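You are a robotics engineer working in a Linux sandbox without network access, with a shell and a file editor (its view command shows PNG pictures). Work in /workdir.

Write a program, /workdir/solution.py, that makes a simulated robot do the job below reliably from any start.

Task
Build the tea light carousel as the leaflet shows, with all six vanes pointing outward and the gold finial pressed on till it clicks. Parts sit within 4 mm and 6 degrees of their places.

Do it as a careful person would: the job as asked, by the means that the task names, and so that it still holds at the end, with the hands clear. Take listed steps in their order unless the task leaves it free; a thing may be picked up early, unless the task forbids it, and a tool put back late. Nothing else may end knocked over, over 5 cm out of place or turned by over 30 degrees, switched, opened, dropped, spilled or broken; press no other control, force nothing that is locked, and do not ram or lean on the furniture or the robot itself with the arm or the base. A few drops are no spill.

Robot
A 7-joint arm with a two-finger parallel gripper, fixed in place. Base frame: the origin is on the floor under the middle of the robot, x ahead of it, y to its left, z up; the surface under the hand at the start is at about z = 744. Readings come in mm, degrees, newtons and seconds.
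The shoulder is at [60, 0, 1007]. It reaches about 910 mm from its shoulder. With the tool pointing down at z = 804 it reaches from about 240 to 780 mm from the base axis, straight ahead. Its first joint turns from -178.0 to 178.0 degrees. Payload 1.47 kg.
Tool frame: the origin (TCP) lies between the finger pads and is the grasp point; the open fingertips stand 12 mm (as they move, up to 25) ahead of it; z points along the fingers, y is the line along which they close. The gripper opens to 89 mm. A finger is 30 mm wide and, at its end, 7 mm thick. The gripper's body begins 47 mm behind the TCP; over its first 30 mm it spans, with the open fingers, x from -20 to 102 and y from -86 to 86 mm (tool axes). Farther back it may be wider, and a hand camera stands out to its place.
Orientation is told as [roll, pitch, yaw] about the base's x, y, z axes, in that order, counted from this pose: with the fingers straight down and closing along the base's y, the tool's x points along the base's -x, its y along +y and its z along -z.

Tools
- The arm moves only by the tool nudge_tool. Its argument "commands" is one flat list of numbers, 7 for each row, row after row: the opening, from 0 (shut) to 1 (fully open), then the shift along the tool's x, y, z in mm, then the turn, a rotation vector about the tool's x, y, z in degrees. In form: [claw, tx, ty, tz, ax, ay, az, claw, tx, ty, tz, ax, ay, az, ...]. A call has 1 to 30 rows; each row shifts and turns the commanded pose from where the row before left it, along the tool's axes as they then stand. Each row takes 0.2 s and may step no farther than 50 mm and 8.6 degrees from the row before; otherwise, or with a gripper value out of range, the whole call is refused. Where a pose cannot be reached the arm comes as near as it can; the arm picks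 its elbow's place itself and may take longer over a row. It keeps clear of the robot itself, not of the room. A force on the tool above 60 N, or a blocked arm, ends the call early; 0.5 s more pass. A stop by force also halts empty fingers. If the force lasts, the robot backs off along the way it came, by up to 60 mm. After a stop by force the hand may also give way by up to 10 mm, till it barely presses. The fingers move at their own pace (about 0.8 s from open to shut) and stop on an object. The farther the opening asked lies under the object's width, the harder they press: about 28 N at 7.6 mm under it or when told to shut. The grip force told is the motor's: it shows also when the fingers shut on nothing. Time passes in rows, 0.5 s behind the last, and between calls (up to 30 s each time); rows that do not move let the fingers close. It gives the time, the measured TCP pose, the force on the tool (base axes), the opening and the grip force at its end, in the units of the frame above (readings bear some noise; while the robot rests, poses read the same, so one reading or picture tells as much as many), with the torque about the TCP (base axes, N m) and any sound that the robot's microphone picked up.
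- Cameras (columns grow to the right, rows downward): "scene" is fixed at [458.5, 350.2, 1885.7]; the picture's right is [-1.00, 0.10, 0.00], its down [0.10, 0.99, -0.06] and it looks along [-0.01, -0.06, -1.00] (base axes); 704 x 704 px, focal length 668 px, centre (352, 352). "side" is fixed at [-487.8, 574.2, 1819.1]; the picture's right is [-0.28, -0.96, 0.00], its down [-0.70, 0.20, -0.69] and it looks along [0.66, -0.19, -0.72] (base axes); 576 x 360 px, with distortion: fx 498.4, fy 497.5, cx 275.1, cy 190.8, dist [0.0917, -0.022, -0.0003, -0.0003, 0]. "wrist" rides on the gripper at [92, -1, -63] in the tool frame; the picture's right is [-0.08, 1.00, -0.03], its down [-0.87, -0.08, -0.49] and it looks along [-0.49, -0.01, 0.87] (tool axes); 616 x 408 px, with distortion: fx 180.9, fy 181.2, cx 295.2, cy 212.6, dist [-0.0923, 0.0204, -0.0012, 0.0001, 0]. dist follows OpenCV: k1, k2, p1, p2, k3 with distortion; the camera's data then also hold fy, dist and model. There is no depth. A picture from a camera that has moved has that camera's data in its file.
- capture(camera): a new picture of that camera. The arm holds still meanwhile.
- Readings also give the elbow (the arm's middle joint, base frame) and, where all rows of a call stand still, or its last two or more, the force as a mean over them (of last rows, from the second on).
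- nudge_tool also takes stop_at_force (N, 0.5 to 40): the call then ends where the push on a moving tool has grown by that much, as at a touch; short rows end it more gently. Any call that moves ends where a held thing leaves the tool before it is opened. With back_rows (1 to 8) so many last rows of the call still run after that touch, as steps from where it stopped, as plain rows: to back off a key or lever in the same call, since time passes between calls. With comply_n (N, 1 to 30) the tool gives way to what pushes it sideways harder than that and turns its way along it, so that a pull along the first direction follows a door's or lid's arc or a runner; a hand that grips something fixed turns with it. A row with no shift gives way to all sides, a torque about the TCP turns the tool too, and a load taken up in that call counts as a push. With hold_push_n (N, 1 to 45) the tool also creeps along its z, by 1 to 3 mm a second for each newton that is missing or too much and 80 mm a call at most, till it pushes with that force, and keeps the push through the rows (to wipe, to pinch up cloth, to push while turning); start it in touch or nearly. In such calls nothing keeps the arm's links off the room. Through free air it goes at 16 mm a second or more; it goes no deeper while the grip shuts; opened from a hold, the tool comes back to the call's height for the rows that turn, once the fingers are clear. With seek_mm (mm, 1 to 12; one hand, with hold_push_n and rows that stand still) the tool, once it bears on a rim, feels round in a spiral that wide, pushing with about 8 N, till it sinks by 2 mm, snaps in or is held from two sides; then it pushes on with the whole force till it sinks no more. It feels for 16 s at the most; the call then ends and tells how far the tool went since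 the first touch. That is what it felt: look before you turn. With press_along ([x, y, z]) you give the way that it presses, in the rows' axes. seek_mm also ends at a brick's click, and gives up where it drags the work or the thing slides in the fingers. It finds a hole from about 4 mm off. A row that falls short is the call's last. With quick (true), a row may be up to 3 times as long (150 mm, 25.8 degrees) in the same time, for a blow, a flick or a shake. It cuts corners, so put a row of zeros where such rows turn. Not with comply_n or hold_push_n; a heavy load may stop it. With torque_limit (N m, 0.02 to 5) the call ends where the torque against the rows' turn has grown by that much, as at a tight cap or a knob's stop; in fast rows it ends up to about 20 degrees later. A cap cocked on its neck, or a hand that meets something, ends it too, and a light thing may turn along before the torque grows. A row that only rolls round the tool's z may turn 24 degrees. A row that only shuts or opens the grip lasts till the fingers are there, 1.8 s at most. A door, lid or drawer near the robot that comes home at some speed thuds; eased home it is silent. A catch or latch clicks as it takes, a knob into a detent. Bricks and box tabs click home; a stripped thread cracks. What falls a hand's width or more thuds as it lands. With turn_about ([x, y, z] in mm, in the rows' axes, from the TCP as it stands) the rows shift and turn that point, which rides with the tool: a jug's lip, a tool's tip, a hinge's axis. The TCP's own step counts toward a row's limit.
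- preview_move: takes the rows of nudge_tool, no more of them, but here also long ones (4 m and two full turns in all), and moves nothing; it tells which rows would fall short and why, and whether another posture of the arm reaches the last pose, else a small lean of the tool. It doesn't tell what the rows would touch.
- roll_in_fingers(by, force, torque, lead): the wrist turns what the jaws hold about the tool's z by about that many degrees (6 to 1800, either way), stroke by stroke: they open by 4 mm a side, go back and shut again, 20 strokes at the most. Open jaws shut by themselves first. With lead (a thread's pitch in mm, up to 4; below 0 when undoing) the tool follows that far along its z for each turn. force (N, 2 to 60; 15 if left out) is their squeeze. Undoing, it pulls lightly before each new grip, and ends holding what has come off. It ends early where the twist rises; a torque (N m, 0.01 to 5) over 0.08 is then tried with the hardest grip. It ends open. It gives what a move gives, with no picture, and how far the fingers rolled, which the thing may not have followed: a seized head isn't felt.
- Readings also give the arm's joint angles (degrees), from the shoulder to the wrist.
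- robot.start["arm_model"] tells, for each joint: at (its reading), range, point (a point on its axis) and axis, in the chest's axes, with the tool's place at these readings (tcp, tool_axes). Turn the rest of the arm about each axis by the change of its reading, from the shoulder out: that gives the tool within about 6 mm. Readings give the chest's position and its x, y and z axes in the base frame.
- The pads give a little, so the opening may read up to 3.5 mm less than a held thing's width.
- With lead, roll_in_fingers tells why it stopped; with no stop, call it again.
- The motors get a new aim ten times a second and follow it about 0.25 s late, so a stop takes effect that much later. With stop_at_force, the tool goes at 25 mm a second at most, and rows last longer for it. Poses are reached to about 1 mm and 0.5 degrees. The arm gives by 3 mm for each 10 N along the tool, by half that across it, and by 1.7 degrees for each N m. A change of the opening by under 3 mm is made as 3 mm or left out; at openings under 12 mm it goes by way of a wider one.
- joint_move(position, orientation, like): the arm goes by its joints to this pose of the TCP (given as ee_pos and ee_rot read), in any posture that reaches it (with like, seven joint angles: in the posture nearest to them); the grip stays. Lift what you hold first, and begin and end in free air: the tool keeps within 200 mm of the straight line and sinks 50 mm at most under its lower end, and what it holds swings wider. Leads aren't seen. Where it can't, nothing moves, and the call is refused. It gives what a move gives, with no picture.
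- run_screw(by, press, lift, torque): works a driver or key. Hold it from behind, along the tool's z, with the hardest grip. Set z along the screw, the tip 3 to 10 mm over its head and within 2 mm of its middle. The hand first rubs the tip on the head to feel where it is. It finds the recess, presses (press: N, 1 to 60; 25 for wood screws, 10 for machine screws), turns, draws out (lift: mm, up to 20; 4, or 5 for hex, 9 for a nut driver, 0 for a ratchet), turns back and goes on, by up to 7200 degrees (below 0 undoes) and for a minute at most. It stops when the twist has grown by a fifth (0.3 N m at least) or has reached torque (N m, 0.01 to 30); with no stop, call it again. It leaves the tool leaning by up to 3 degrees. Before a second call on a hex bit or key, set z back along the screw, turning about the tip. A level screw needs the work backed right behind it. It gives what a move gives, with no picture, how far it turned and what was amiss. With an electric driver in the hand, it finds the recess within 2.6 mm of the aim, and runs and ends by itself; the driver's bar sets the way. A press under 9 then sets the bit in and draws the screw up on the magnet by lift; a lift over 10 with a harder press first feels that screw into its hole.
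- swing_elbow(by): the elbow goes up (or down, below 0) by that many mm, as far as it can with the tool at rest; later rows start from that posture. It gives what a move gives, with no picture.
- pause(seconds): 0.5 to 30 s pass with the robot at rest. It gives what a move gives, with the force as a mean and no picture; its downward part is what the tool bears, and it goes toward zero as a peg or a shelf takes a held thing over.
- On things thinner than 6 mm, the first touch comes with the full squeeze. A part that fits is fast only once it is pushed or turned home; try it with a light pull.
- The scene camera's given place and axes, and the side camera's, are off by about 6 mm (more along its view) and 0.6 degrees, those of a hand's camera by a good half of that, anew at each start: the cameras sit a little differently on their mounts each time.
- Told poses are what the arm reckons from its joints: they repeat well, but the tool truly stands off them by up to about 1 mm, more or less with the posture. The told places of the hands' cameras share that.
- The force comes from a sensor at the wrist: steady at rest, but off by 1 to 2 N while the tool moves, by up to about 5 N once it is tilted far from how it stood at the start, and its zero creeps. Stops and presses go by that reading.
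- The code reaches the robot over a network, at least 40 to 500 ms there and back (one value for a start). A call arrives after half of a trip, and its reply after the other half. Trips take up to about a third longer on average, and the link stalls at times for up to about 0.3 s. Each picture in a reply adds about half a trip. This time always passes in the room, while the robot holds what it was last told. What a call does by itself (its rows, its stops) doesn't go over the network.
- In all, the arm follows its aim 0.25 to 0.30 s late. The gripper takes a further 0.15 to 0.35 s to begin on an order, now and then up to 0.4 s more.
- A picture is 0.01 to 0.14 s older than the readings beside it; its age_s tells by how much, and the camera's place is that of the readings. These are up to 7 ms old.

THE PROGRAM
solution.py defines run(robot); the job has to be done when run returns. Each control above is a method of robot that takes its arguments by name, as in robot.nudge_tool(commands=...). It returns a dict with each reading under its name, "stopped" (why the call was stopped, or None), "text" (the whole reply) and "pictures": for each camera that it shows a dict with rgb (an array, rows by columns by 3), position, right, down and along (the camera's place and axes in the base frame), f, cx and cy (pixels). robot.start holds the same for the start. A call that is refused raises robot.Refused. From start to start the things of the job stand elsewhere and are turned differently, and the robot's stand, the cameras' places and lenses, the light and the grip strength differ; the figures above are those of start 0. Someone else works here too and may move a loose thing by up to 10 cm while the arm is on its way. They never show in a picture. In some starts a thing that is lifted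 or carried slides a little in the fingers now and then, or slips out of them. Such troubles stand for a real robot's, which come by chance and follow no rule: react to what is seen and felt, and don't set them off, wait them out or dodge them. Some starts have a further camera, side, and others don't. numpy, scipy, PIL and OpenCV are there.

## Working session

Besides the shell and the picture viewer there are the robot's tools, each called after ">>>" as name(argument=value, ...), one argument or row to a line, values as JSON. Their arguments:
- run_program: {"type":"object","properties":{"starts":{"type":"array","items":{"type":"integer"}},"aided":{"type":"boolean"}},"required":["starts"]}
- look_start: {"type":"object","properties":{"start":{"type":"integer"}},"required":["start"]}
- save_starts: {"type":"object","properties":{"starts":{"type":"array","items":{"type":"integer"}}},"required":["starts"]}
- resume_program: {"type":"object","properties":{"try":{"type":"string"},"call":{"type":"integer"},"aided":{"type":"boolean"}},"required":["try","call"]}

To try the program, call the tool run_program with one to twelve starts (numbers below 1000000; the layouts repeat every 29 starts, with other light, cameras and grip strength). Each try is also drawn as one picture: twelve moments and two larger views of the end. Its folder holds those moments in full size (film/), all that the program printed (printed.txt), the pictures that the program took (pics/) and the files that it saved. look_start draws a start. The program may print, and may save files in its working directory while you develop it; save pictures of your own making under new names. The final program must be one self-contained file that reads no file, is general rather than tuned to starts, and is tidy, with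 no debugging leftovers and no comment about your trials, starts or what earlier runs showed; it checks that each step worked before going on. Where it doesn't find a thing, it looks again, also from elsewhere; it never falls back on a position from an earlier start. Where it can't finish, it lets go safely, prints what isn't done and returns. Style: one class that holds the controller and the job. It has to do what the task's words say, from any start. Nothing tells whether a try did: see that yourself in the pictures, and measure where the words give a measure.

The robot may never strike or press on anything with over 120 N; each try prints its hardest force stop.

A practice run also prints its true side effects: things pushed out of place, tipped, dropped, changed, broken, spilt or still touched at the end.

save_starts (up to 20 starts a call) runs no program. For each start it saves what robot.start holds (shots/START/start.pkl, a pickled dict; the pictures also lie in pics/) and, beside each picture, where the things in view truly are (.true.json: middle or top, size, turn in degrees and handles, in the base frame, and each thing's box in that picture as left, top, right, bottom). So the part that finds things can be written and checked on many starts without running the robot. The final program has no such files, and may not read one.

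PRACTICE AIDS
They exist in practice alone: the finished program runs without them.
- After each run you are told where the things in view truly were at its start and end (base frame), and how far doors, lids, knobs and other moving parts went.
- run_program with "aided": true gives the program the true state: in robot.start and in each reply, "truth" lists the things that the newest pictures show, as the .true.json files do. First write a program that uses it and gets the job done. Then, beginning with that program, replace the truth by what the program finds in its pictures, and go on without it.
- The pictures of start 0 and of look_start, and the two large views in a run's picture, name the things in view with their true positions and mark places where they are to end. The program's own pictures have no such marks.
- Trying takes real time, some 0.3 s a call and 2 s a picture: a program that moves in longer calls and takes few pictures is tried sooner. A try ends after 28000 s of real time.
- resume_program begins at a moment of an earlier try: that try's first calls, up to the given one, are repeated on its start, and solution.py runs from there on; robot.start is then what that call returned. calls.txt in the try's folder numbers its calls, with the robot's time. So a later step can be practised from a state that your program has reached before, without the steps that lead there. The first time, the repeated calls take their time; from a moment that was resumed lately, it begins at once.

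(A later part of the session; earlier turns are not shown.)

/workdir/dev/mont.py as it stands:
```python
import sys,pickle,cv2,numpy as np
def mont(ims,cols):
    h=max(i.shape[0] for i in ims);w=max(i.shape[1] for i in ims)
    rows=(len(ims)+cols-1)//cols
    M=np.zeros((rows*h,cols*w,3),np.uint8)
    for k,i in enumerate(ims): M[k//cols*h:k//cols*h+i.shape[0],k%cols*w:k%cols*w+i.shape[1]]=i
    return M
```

View /workdir/v/a.png

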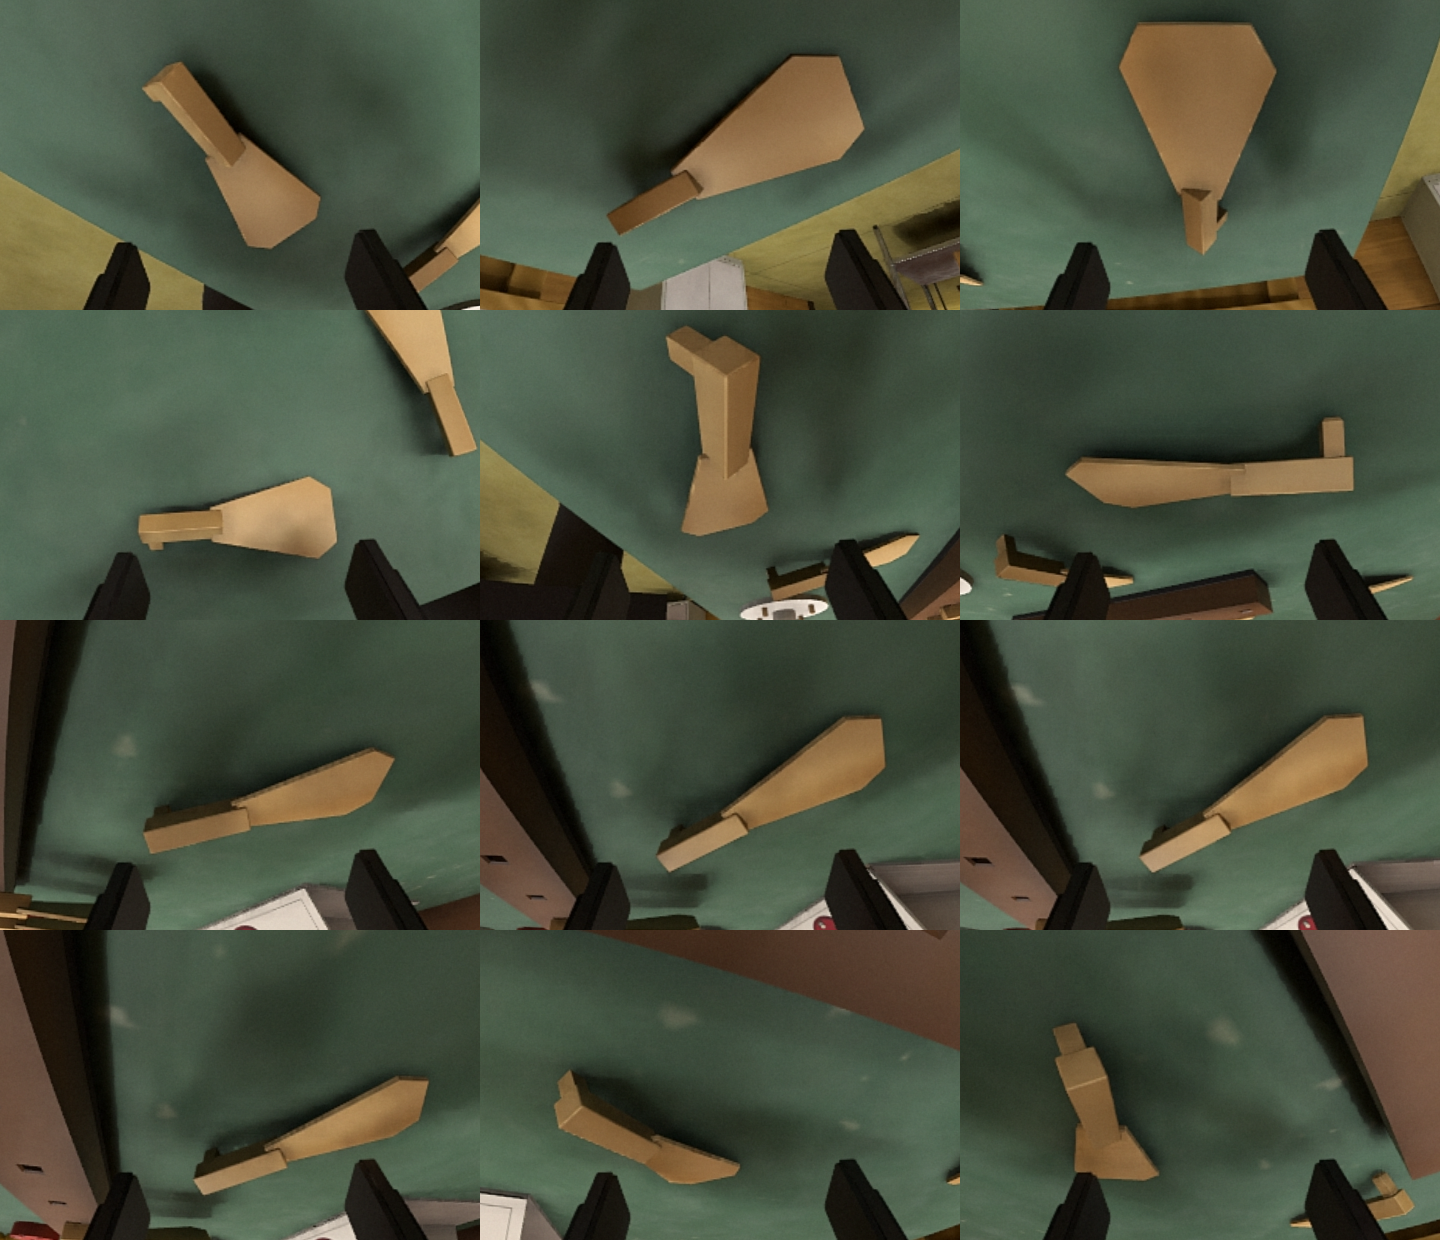

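```bash
cd /workdir; sed -n 9,12p runs/003_start4/printed.txt | cut -c1-200; sed -n 15,22p runs/003_start4/calls.txt | cut -c1-300; python3 - <<'E'
import pickle,numpy as np
from scipy.spatial.transform import Rotation as Rot
np.set_printoptions(suppress=True,precision=2,linewidth=150)
for i in (0,4):
    m=pickle.load(open(f'shots/{i}/start.pkl','rb'))['arm_model']
    P=np.array(m['point']+[m['tcp']]);A=np.array(m['axis']);T=np.array(m['tool_axes']).T
    for j in range(7):
        R=Rot.from_rotvec(-m['at'][j]*A[j]/np.linalg.norm(A[j]),degrees=True).as_matrix()
        P[j+1:]=(P[j+1:]-P[j])@R.T+P[j];A[j+1:]=A[j+1:]@R.T;T=R@T
    print(P.T,A.T,T,sep='\n')
E
```

```text
go [153.5 583.2 900. ] err [ 1.1 -0.6  0.9] [ 0.1  0.1 -0.1] None [68.2, 25.1, 22.3, 98.9, -34.4, 58.3, -83.0] [-0.1, 0.0, 0.2] 88.8 []
go [436.2 624.7 900. ] err [-23.3  -4.6   0.4] [ 0.  -1.8  2.3] None [57.4, 67.0, 16.3, 24.5, -16.6, 88.6, -98.2] [-0.4, 0.1, -0.3] 88.8 []
go [436.2 624.7 775. ] err [-19.1  -3.8   2.5] [ 0.3 -1.6  2.5] None [64.9, 62.8, 2.4, 54.1, -26.5, 62.5, -84.1] [-0.2, 0.1, 0.3] 88.8 []
go [402.8 605.5 775. ] err [2.4 7.1 0.3] [-0.7 -1.5 57.3] None [67.6, 80.1, -1.1, 21.3, -19.2, 85.3, -67.1] [-0.1, 0.0, 0.1] 88.8 []
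15 22.0 s nudge_tool
16 24.7 s nudge_tool
17 26.1 s nudge_tool
18 26.3 s capture
19 27.8 s nudge_tool
20 27.8 s capture
21 28.7 s nudge_tool
22 28.8 s capture
[[ 60.    60.    60.   112.49  35.03  35.03 -40.93 -40.9 ]
 [  0.     0.     0.03   0.05  -0.    -0.    -0.01  -0.03]
 [  0.     0.   292.95 293.   635.5  635.5  732.51 882.31]]
[[ 0.  0. -0. -0.  0.  0.  0.]
 [ 0.  1.  0.  1. -0.  1. -0.]
 [ 1.  0.  1. -0.  1.  0.  1.]]
[[-1. -0.  0.]
 [ 0. -1. -0.]
 [ 0. -0.  1.]]
[[ 60.    60.    60.02 112.52  35.02  35.02 -40.97 -40.87]
 [  0.     0.     0.04   0.06  -0.    -0.     0.04   0.08]
 [  0.     0.   293.03 293.05 635.58 635.58 732.6  882.4 ]]
[[ 0. -0.  0. -0.  0. -0.  0.]
 [ 0.  1. -0.  1. -0.  1.  0.]
 [ 1.  0.  1. -0.  1. -0.  1.]]
[[-1.  0.  0.]
 [-0. -1.  0.]
 [ 0.  0.  1.]]
```

```bash
cd /workdir; cat > dev/kin.py <<'E'
class Arm:
    """Kinematics of the arm, batched over postures."""

    def __init__(self, start):
        model = start["arm_model"]
        points = np.array(model["point"] + [model["tcp"]], float)
        axes = unit(np.array(model["axis"], float))
        tool = np.array(model["tool_axes"], float).T
        for j, angle in enumerate(model["at"]):
            back = turn(-angle * axes[j])
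            points[j + 1:] = (points[j + 1:] - points[j]) @ back.T + points[j]
            axes[j + 1:] = axes[j + 1:] @ back.T
            tool = back @ tool
        self.shoulder = points[0] + np.array(start["chest position"], float)
        self.links = np.diff(points, axis=0)
        self.axes = axes
        self.cross = np.array([np.cross(np.eye(3), a) for a in axes])
        self.tool = Rotation.from_matrix(tool).as_matrix()
        self.low, self.high = np.array(model["range"], float).T

    def forward(self, q):
        """Joint points (the TCP last), joint axes and tool axes for postures q."""
        a = np.radians(np.atleast_2d(q))
        R = np.broadcast_to(np.eye(3), (len(a), 3, 3))
        points, axes = [np.broadcast_to(self.shoulder, (len(a), 3))], []
        for j, K in enumerate(self.cross):
            axes.append(R @ self.axes[j])
            s, c = np.sin(a[:, j, None, None]), np.cos(a[:, j, None, None])
            R = R @ (np.eye(3) + s * K + (1 - c) * (K @ K))
            points.append(points[-1] + R @ self.links[j])
        return np.stack(points, 1), np.stack(axes, 1), R @ self.tool

    def seed(self, p, R):
        """An elbow-up posture near each pose."""
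        wrist = p - 247 * R[:, :, 2] - self.shoulder
        heading = np.arctan2(wrist[:, 1], wrist[:, 0])
        ahead = np.stack([np.cos(heading), np.sin(heading), 0 * heading], 1)
        pitch = np.arctan2((R[:, :, 2] * ahead).sum(1), -R[:, 2, 2])
        r = np.hypot(wrist[:, 0], wrist[:, 1]) - 76 * np.cos(pitch)
        h = wrist[:, 2] - 76 * np.sin(pitch)
        d = np.clip(np.hypot(r, h), 120, 640)
        upper, fore = 297.7, 351.2
        q = np.zeros((len(p), 7))
        q[:, 0] = np.degrees(heading)
        q[:, 1] = np.degrees(np.arctan2(r, h) - np.arccos((upper**2 + d**2 - fore**2) / (2 * upper * d))) - 10.2
        q[:, 3] = 202.9 - np.degrees(np.arccos((upper**2 + fore**2 - d**2) / (2 * upper * fore)))
        q[:, 5] = 180 - np.degrees(pitch) - q[:, 1] - q[:, 3]
        rest = self.forward(q)[2].transpose(0, 2, 1) @ R
        q[:, 6] = np.degrees(np.arctan2(rest[:, 1, 0] - rest[:, 0, 1], rest[:, 0, 0] + rest[:, 1, 1]))
        return q

    def solve(self, p, R, q=None):
        """Postures for the poses, and how awkward each is (inf where out of reach)."""
        p, R = np.reshape(p, (-1, 3)).astype(float), np.reshape(R, (-1, 3, 3))
        q = self.seed(p, R) if q is None else np.array(np.broadcast_to(q, (len(p), 7)), float)
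        low, high = self.low + 10, self.high - 10
        low[3] = 36
        ease = np.tile([1, 1, 0.35, 1, 1, 1, 1.0], (len(q), 1))
        for _ in range(22):
            q = np.clip(q, low, high)
            points, axes, now = self.forward(q)
            J = np.concatenate([np.cross(axes, points[:, -1:] - points[:, :-1]) / 300, axes], 2).transpose(0, 2, 1)
            miss = np.concatenate([(p - points[:, -1]) / 300,
                                   Rotation.from_matrix(R @ now.transpose(0, 2, 1)).as_rotvec()], 1)
            free = ease
            for _ in range(2):
                W = J * free[:, None]
                step = np.linalg.solve(W @ J.transpose(0, 2, 1) + 1e-3 * np.eye(6), miss[..., None])
                step = (W.transpose(0, 2, 1) @ step)[..., 0]
                free = ease * ~((q <= low) & (step < 0) | (q >= high) & (step > 0))
            q = q + np.degrees(step) / np.maximum(1, np.abs(step).max(1, keepdims=True) / 0.3)
        q = np.clip(q, low, high)
        nimble = np.linalg.svd(J, compute_uv=False)[:, -1]
        awkward = (0.1 / nimble) ** 2 + (q[:, 2] / 50) ** 2 + (q[:, 4] / 100) ** 2 + (q[:, 6] / 160) ** 6
        return q, np.where(np.abs(miss).max(1) < 2e-3, awkward, np.inf)
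E
cat > dev/head.py <<'E'
import cv2
import numpy as np
from scipy import ndimage
from scipy.spatial import ConvexHull, cKDTree
from scipy.spatial.transform import Rotation

UP = np.array([0.0, 0.0, 1.0])


def unit(v):
    return v / np.maximum(np.linalg.norm(v, axis=-1, keepdims=True), 1e-12)


def turn(vector):
    """Rotation matrix of a rotation vector in degrees."""
    return Rotation.from_rotvec(vector, degrees=True).as_matrix()


def turn_of(R):
    return Rotation.from_matrix(R).as_rotvec(degrees=True)


def rx(a):
    return turn([a, 0, 0])


def ry(a):
    return turn([0, a, 0])


def rz(a):
    return turn([0, 0, a])


def toward(azimuth):
    a = np.radians(azimuth)
    return np.stack([np.cos(a), np.sin(a), 0 * a], -1)


def azimuth_of(v):
    return float(np.degrees(np.arctan2(v[1], v[0])))


def wrap(angle, period=360.0):
    return (angle + period / 2) % period - period / 2


def hand(azimuth, lean=0.0):
    """Fingers down with the camera toward the azimuth; a positive lean lowers the camera."""
    return rz(azimuth) @ np.diag([1.0, -1.0, -1.0]) @ ry(-lean)
E
cat > dev/expl.py <<'E'
import pickle
R0=np.diag([-1.,1,-1])
np.set_printoptions(suppress=True,precision=2,linewidth=200)
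class B:
    def __init__(s,robot):
        s.r=robot; s.arm=Arm(robot.start); s.take(robot.start); s.claw=1; s.shots=[]
    def take(s,d):
        s.last=d; s.p=np.array(d['ee_pos'],float); s.R=Rotation.from_euler('xyz',d['ee_rot'],degrees=True).as_matrix()@R0
    def jm(s,p,R):
        q,c=s.arm.solve(p,R)
        if not np.isfinite(c[0]): print('unreachable',p); return False
        try: d=s.r.joint_move(position=list(map(float,p)),orientation=Rotation.from_matrix(R@R0).as_euler('xyz',degrees=True).tolist(),like=q[0].tolist())
        except s.r.Refused as e: print('refused',e); return False
        s.take(d); print('jm',d['time'],s.p-p,turn_of(s.R@R.T),c,q[0].round(),(np.array(d['joint angles'])-q[0]).round(),d['stopped']); return True
    def grip(s,c):
        s.take(s.r.nudge_tool(commands=[c,0,0,0,0,0,0]))
    def shot(s,name,cam='wrist'):
        d=s.r.capture(camera=cam); d['pose']=(s.p,s.R); d['w']=s.last['gripper_width']
        if cam=='wrist':
            s.take(s.r.pause(seconds=0.5)); print('   drift',s.p-d['pose'][0], s.R.T@(d['pictures'][cam]['position']-s.p)); d['pose']=(s.p,s.R)
        s.shots.append((name,d)); pickle.dump(s.shots,open('shots.pkl','wb'))
        return d
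E
cat dev/head.py dev/kin.py dev/expl.py > solution.py; cat >> solution.py <<'E'
def run(robot):
    b=B(robot)
    def orbit(nm,c0,views,up=900):
        for az,lean,off,z in views:
            c=np.array([*c0,z])-off*toward(az); R=hand(az,lean)
            if not np.isfinite(b.arm.solve(c,R)[1][0]): print('skip',nm,az); continue
            if b.p[2]<up: b.jm([*b.p[:2],up],b.R)
            if b.jm([*c[:2],up],R) and b.jm(c,R): b.shot(nm)
    b.jm([300,250,1400],hand(30,-90))
    b.jm([330,270,1600],hand(30,-100))
    for c in [1,0.4,0]:
        b.grip(c); b.shot('g','scene'); b.shot('g','side')
    b.jm([330,270,1600],hand(30,-100)@rz(90))
    for c in [0,1]:
        b.grip(c); b.shot('g','scene'); b.shot('g','side')
    b.jm([300,250,1400],hand(30,-90))
    b.jm([300,400,1050],hand(60))
    orbit('vane',[238,503],[(160,20,30,775),(80,20,30,775),(0,20,30,775),(-70,15,30,780),(20,-25,20,780)])
    orbit('rack',[469,471],[(-60,20,30,810),(30,10,30,810),(120,20,30,810),(195,10,30,810)])
    orbit('tt',[270,366],[(140,20,30,790),(50,0,50,790),(-40,20,30,790)])
    orbit('hub',[434,263],[(-70,0,60,780),(30,0,60,790),(120,20,40,780)])
    orbit('fin',[437,170],[(120,10,30,780),(30,0,60,780),(-70,20,30,775)])
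    orbit('tree',[494,-21],[(-90,30,40,800),(0,0,60,820),(60,25,40,810)])
    orbit('tea',[708,19],[(-20,0,50,790),(-60,0,50,780),(-100,20,30,775)],up=1000)
    orbit('spin',[642,141],[(-100,0,40,990),(-100,60,-20,990),(-100,60,-130,900),(80,-50,110,830),(80,-50,110,790)],up=1050)
    orbit('base',[595,297],[(120,0,50,830),(60,0,50,830),(160,0,50,830)],up=1050)
    for c in [0.6,0.3,0.1,0]:
        b.grip(c); b.shot('fing')
    print(b.last['text'])
E
```

```text
(no output)
```

>>> run_program(
  starts=[4],
)

```text
start 4: the program ran to its end; ended at 221 s after 191 calls; force stops 0; side effects: none; picture: runs/004_start4/film.png
truly, at the start (base frame, mm): carousel base middle [595.0, 297.0, 755.0], turned -50.0 degrees; tea light middle [708.0, 19.0, 738.0], turned 155.0 degrees; tea light middle [301.0, 267.0, 738.0], turned 11.0 degrees; tea light middle [781.0, -103.0, 738.0], turned 23.0 degrees; tea light middle [371.0, 223.0, 738.0], turned 124.0 degrees; carousel spindle middle [642.0, 141.0, 837.0], turned -31.0 degrees; turntable middle [270.0, 366.0, 744.0], turned -26.0 degrees; fir tree middle [778.0, 188.0, 759.0], turned 85.0 degrees; fir tree middle [494.0, -21.0, 759.0], turned -60.0 degrees; fir tree middle [584.0, -18.0, 759.0], turned -98.0 degrees; fir tree middle [416.0, 75.0, 759.0], turned -173.0 degrees; vane hub middle [434.0, 263.0, 738.0], turned 150.0 degrees; wooden vane middle [408.0, 635.0, 737.0], turned 75.0 degrees; wooden vane middle [124.0, 578.0, 738.0], turned -70.0 degrees; wooden vane middle [272.0, 753.0, 737.0], turned 73.0 degrees; wooden vane middle [238.0, 503.0, 737.0], turned 31.0 degrees
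truly, at the end (base frame, mm): carousel base middle [595.0, 297.0, 755.0], turned -50.0 degrees; tea light middle [708.0, 19.0, 738.0], turned 155.0 degrees; tea light middle [301.0, 267.0, 738.0], turned 11.0 degrees; tea light middle [781.0, -103.0, 738.0], turned 23.0 degrees; tea light middle [371.0, 223.0, 738.0], turned 124.0 degrees; carousel spindle middle [642.0, 141.0, 837.0], turned -31.0 degrees; turntable middle [270.0, 366.0, 744.0], turned -26.0 degrees; fir tree middle [778.0, 188.0, 759.0], turned 85.0 degrees; fir tree middle [494.0, -21.0, 759.0], turned -60.0 degrees; fir tree middle [584.0, -18.0, 759.0], turned -98.0 degrees; fir tree middle [416.0, 75.0, 759.0], turned -173.0 degrees; vane hub middle [434.0, 263.0, 738.0], turned 150.0 degrees; wooden vane middle [408.0, 635.0, 737.0], turned 75.0 degrees; wooden vane middle [124.0, 578.0, 738.0], turned -70.0 degrees; wooden vane middle [272.0, 753.0, 737.0], turned 73.0 degrees; wooden vane middle [238.0, 503.0, 737.0], turned 31.0 degrees
  50.   80. -109.] [-2.  0.  3.  0. -1. -0.  0.] None
jm 184.8 [0.1  0.13 0.5 ] [ 0.1  -0.02  0.  ] [0.67] [ -25.   33.   14.  105.   52.   59. -128.] [-0.  0.  0. -0. -0. -0.  0.] None
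   drift [ 0.   0.  -0.2] [ 92.81  -2.   -66.39]
jm 187.4 [ 0.2 -0.4  0.3] [-0.11 -0.05 -0.08] [0.42] [ -19.   16.    4.   94.   50.   80. -109.] [ 0. -0. -0.  0. -0. -0.  0.] None
jm 188.2 [-0.2   0.83  0.6 ] [0.11 0.05 0.08] [0.42] [ -19.   16.    4.   95.   50.   80. -109.] [ 0. -0. -0. -0.  0.  0.  0.] None
jm 189.5 [-0.3   0.23  0.5 ] [0. 0. 0.] [0.74] [ -28.   39.   18.  105.   51.   54. -130.] [-1.  0.  1.  0. -0. -0.  0.] None
   drift [-0.1 -0.2  0.1] [ 92.08  -2.07 -66.4 ]
jm 192.1 [0.2 0.4 1.2] [-0.09  0.08 -0.32] [0.42] [ -19.   16.    4.   95.   50.   80. -109.] [-1. -0.  1.  0. -0. -0.  0.] None
jm 193.8 [ 0.4 -0.2  0.4] [ 0.14 -0.04 -0.  ] [0.27] [ 24.  30.  -0.  62.   0.  88. -96.] [-0. -0.  0. -0. -0.  0. -0.] None
jm 195.3 [-0.6 -0.1 -0.4] [0.04 0.14 0.  ] [0.14] [ 24.  36.  -0.  89.  -0.  54. -96.] [ 0.  0. -0.  0.  0.  0. -0.] None
   drift [0.2 0.5 1. ] [ 92.56  -2.52 -66.04]
jm 198.8 [-0.2  0.3 -0.5] [0. 0. 0.] [0.27] [ 24.  30.   0.  62.   0.  88. -96.] [-1. -0.  1.  0. -1. -0.  0.] None
jm 200.8 [-0.6 -0.1 -1. ] [ 0.09 -0.05  0.1 ] [0.12] [ 26.  19.  -0.  79.   0.  82. -34.] [ 0. -0. -1.  1.  0. -0. -0.] None
jm 202.4 [ 0.4 -0.2 -0.4] [ 0.09 -0.05  0.  ] [0.07] [ 26.  28.  -0. 103.  -0.  49. -34.] [-0.  0.  0.  0. -0. -0.  0.] None
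   drift [-0.1 -0.2 -0.2] [ 92.9   -2.3  -66.64]
jm 205.1 [ 0.  -0.1  0.1] [ 0.04 -0.14  0.1 ] [0.12] [ 26.  19.   0.  79.   0.  82. -34.] [-1. -0.  1.  0. -0. -0.  0.] None
jm 207.9 [ 0.52 -0.4  -1.1 ] [0.  0.  0.2] [1.16] [  26.   42.   -0.   43.    0.   95. -134.] [-2.  0.  6.  0. -4. -0.  1.] None
jm 209.4 [ 0.12 -0.2  -0.6 ] [0.  0.  0.1] [0.47] [  26.   42.   -0.   79.   -0.   59. -134.] [-0.  0.  0.  0. -0. -0. -0.] None
   drift [ 0.  -0.1 -0.2] [ 92.62  -2.37 -66.5 ]
   drift [0. 0. 0.] [ 92.56  -2.24 -66.6 ]
   drift [0. 0. 0.] [ 92.56  -2.24 -66.6 ]
   drift [0. 0. 0.] [ 92.56  -2.24 -66.6 ]
   drift [0. 0. 0.] [ 92.56  -2.24 -66.6 ]
time: 220.7
ee_pos: [642.1, 279.6, 829.2]
ee_rot: [0.0, 0.0, -19.9]
ft_force: [-0.1, -0.4, 0.0]
mean force: [-0.17, -0.44, 0.02]
ft_torque: [0.05, -0.03, -0.02]
gripper_width: 0.0
grip_force: 20.4
joint angles: [25.6, 42.5, 0.1, 78.7, -0.1, 58.7, -134.4]
elbow: [274.0, 101.9, 1186.8]
chest position: [-0.1, 0.0, 1006.9]
chest axes: [[1.0, 0.0, 0.0], [0.0, 1.0, 0.0], [0.0, 0.0, 1.0]]
```

```bash
cd /workdir; f=runs/004_start4/printed.txt; head -22 $f | cut -c1-200; grep -v "None\|drift" $f | cut -c1-250
```

```text
jm 3.8 [-0.3  0.  -0.1] [-0.  -0.   0.1] [0.13] [ 25. -62.  13. 140.  -9.  12.  20.] [  74.   26.  -16.  -25.  101.  -79. -122.] None
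jm 7.0 [-0.3 -0.7  0. ] [-0.14 -0.08  0.29] [0.16] [ 23. -37.  13. 101. -14.  17.  21.] [-0. -0.  0.  0.  2. -0. -1.] None
jm 14.2 [-0.2 -0.6  0. ] [-0.05  0.09  0.1 ] [0.27] [ 23. -37.  13. 101. -14.  17. 111.] [ 2.  0. -1. -0. -2.  0.  1.] None
jm 20.0 [-0.2  0.1  0.1] [ 0.27 -0.13  0.1 ] [0.13] [ 25. -62.  13. 140.  -9.  12.  20.] [-0. -0.  0.  0.  1. -0. -0.] None
jm 22.0 [-0.5  0.6  0.1] [ 0.04 -0.14  0.1 ] [0.06] [ 59.  -3.  -0. 106.   0.  76.  -1.] [-3. -0.  3.  0. -0. -0. -0.] None
jm 24.3 [-0.39  0.16 -0.4 ] [-0.21 -0.03  0.23] [0.13] [ 78.  17.  -3. 108. -22.  59. -73.] [ 1.  0. -1. -0.  0.  0. -0.] None
jm 25.4 [ 0.21 -0.24 -0.3 ] [-0.21 -0.03  0.03] [0.16] [ 81.  30.  -8. 112. -24.  43. -68.] [-3.  0.  4. -0. -2.  1.  2.] None
   drift [0.  0.3 0.4] [ 92.66  -2.29 -66.18]
jm 27.7 [-0.2 -0.2  0.3] [0.24 0.12 0.07] [0.13] [ 78.  17.  -3. 107. -22.  59. -73.] [ 1. -0. -1.  0.  0. -0. -0.] None
jm 29.9 [-0.29 -0.56  0.2 ] [ 0.02  0.09 -0.13] [0.09] [72. 26. -0. 91. -3. 82. -8.] [-1. -0.  1.  0. -0. -0.  0.] None
jm 31.1 [0.21 0.04 0.2 ] [-0.08  0.11 -0.03] [0.08] [72. 36. -1. 98. -3. 66. -7.] [-2.  0.  3. -0. -1.  0.  1.] None
   drift [-0.1 -0.3 -0.2] [ 92.51  -2.16 -66.02]
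jm 33.4 [0.1 0.  0.2] [ 0.2  -0.03  0.1 ] [0.09] [72. 26. -0. 91. -3. 82. -8.] [ 0. -0. -0.  0.  0. -0. -0.] None
jm 35.5 [ 0.4 -0.2  0.4] [ 0.   0.2 -0.1] [0.11] [ 64.  20.   3. 103.  19.  67.  58.] [-0.  0.  0. -0.  0.  0. -0.] None
jm 36.6 [ 0.   0.2 -0.1] [-0.09  0.2   0.03] [0.12] [ 62.  32.   6. 107.  20.  51.  53.] [ 1.  0. -1. -0.  1.  1. -1.] None
   drift [0. 0. 0.] [ 92.7   -2.   -66.19]
jm 39.0 [ 0.3 -0.1 -0.3] [ 0.09 -0.1  -0.03] [0.11] [ 64.  20.   3. 102.  19.  67.  57.] [-1. -0.  2.  0. -1. -0.  0.] None
jm 41.2 [0.06 0.51 0.1 ] [-0.  -0.  -0.3] [0.38] [ 67.  13.   2. 116.  14.  41. 130.] [ 2.  0. -2. -0.  1.  0. -0.] None
jm 42.5 [-0.64  0.01 -0.9 ] [-0.13  0.06 -0.17] [0.39] [ 63.  27.   8. 119.  16.  24. 126.] [ 2.  0. -1. -0.  1.  0. -1.] None
   drift [0.2 0.1 0.4] [ 92.35  -2.08 -66.69]
time: 220.7
ee_pos: [642.1, 279.6, 829.2]
ee_rot: [0.0, 0.0, -19.9]
ft_force: [-0.1, -0.4, 0.0]
mean force: [-0.17, -0.44, 0.02]
ft_torque: [0.05, -0.03, -0.02]
gripper_width: 0.0
grip_force: 20.4
joint angles: [25.6, 42.5, 0.1, 78.7, -0.1, 58.7, -134.4]
elbow: [274.0, 101.9, 1186.8]
chest position: [-0.1, 0.0, 1006.9]
chest axes: [[1.0, 0.0, 0.0], [0.0, 1.0, 0.0], [0.0, 0.0, 1.0]]
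```

```bash
cd /workdir; cat > dev/view0.py <<'E'
class View:
    """One picture with its camera; the columns of R are right, down and along."""

    def __init__(self, picture):
        self.rgb = np.asarray(picture["rgb"], np.float32)
        self.at = np.array(picture["position"], float)
        axes = np.stack([picture[k] for k in ("right", "down", "along")], 1)
        self.R = Rotation.from_matrix(axes).as_matrix()
        self.f = np.array([picture["f"], picture.get("fy", picture["f"])], float)
        self.centre = np.array([picture["cx"], picture["cy"]], float) - 0.5
        self.dist = np.array(picture.get("dist", np.zeros(5)), float)

    def project(self, points):
        c = (points - self.at) @ self.R
        xy = c[..., :2] / np.maximum(c[..., 2:], 1e-3)
        x, y = xy[..., 0], xy[..., 1]
        k1, k2, p1, p2, k3 = self.dist
        r2 = np.minimum(x * x + y * y, (450 / self.f[0]) ** 2)
        x, y = np.clip(x, -9, 9), np.clip(y, -9, 9)
        k = 1 + r2 * (k1 + r2 * (k2 + r2 * k3))
        bent = np.stack([x * k + 2 * p1 * x * y + p2 * (r2 + 2 * x * x),
                         y * k + p1 * (r2 + 2 * y * y) + 2 * p2 * x * y], -1)
        return bent * self.f + self.centre

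    def rays(self, pixels):
        bent = ((np.asarray(pixels, float) - self.centre) / self.f).reshape(-1, 1, 2)
        xy = cv2.undistortPointsIter(bent, np.eye(3), self.dist, None, None, (cv2.TERM_CRITERIA_COUNT, 30, 0))[:, 0]
        return unit(np.c_[xy, np.ones(len(xy))] @ self.R.T)

    def on_level(self, pixels, z):
        rays = self.rays(pixels)
        return self.at + rays * ((z - self.at[2]) / rays[:, 2:])
E
cat > dev/tl.py <<'E'
import sys,pickle,json
sys.path.insert(0,'/workdir/dev')
from mont import mont
for f in ['head','kin','view0']: exec(open(f'/workdir/dev/{f}.py').read())
np.set_printoptions(suppress=True,precision=2,linewidth=200)
def rect(v,o,a,b,ra,rb,k=4,grid=10,gain=1):
    A,Bb=np.meshgrid(np.arange(ra[0],ra[1],1/k),np.arange(rb[1],rb[0],-1/k))
    px=v.project(o+A[...,None]*a+Bb[...,None]*b).astype(np.float32)
    im=cv2.remap(v.rgb,px[...,0],px[...,1],cv2.INTER_CUBIC)
    im=(255*(np.clip(im,0,255)/255)**gain).astype(np.uint8)[:,:,::-1].copy()
    for x in range(int(np.ceil(ra[0]/grid))*grid,ra[1],grid):
        for y in range(int(np.ceil(rb[0]/grid))*grid,rb[1],grid):
            cv2.circle(im,(int((x-ra[0])*k),int((rb[1]-y)*k)),1,(255,255,0) if x and y else (255,0,255),-1)
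    st=grid*int(np.ceil(35/(grid*k)))
    for x in range(int(np.ceil(ra[0]/st))*st,ra[1],st): cv2.putText(im,str(x),(int((x-ra[0])*k)-8,im.shape[0]-3),0,0.35,(0,255,255))
    for y in range(int(np.ceil(rb[0]/st))*st,rb[1],st): cv2.putText(im,str(y),(0,int((rb[1]-y)*k)+4),0,0.35,(0,255,255))
    return im
def V(d): return View(list(d['pictures'].values())[0])
E
python3 - <<'E'
exec(open('dev/tl.py').read())
S=pickle.load(open('runs/004_start4/shots.pkl','rb'))
print([(i,n) for i,(n,d) in enumerate(S)])
ims=[]
for i in [0,4,6]:
    d=S[i][1];p,R=d['pose'];v=V(d)
    ims.append(rect(v,p,R[:,1] if i<6 else R[:,0],R[:,2],(-100,100) if i<6 else (-80,120),(-230,40),k=3,gain=0.8))
cv2.imwrite('v/a.png',mont(ims,3))
E
```

```text
[(0, 'g'), (1, 'g'), (2, 'g'), (3, 'g'), (4, 'g'), (5, 'g'), (6, 'g'), (7, 'g'), (8, 'g'), (9, 'g'), (10, 'vane'), (11, 'vane'), (12, 'vane'), (13, 'vane'), (14, 'vane'), (15, 'rack'), (16, 'rack'), (17, 'rack'), (18, 'rack'), (19, 'tt'), (20, 'tt'), (21, 'tt'), (22, 'hub'), (23, 'hub'), (24, 'hub'), (25, 'fin'), (26, 'fin'), (27, 'fin'), (28, 'tree'), (29, 'tree'), (30, 'tree'), (31, 'tea'), (32, 'tea'), (33, 'tea'), (34, 'spin'), (35, 'spin'), (36, 'spin'), (37, 'spin'), (38, 'spin'), (39, 'base'), (40, 'base'), (41, 'base'), (42, 'fing'), (43, 'fing'), (44, 'fing'), (45, 'fing')]
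```

View /workdir/v/a.png

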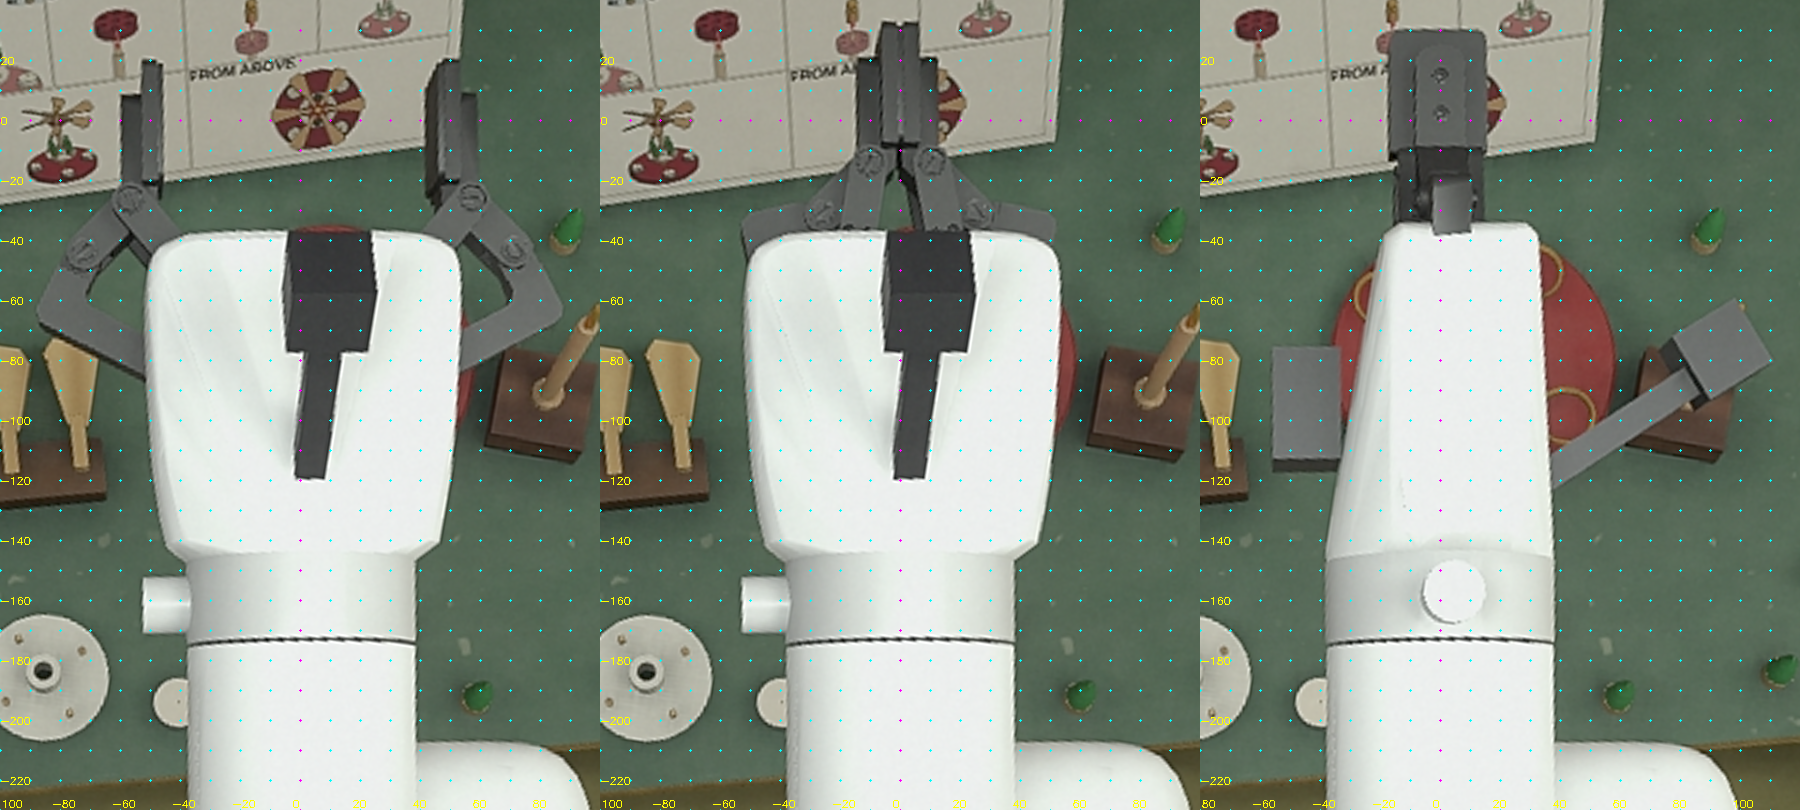

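```bash
cd /workdir; python3 - <<'E'
exec(open('dev/tl.py').read())
S=pickle.load(open('runs/004_start4/shots.pkl','rb'))
def side(i,c,ra,rb,k):
    v=V(S[i][1]);o=np.array([*c,730.3]);a=unit(np.cross(o-v.at,UP));return rect(v,o,a,UP,ra,rb,k=k,grid=5,gain=0.7)
def top(i,c,z,r,k):
    v=V(S[i][1]);o=np.array([*c,730.3+z]);return rect(v,o,np.eye(3)[0],np.eye(3)[1],(-r,r),(-r,r),k=k,grid=5,gain=0.7)
A=np.hstack([side(36,(642,141),(-25,25),(0,220),4),side(38,(642,141),(-25,25),(0,220),4)])
Bq=mont([side(28,(494,-21),(-30,30),(-10,63),6),side(21,(270,366),(-30,30),(-25,48),6),side(33,(708,19),(-30,30),(-25,48),6),side(39,(595,297),(-30,30),(-5,68),6),
 top(23,(434,263),16,30,6),top(26,(437,170),10,30,6),top(20,(270,366),6,60,3),top(40,(595,297),21,120,1.5)],4)
cv2.imwrite('v/a.png',np.hstack([A[:876],Bq]))
E
```

```text
(no output)
```

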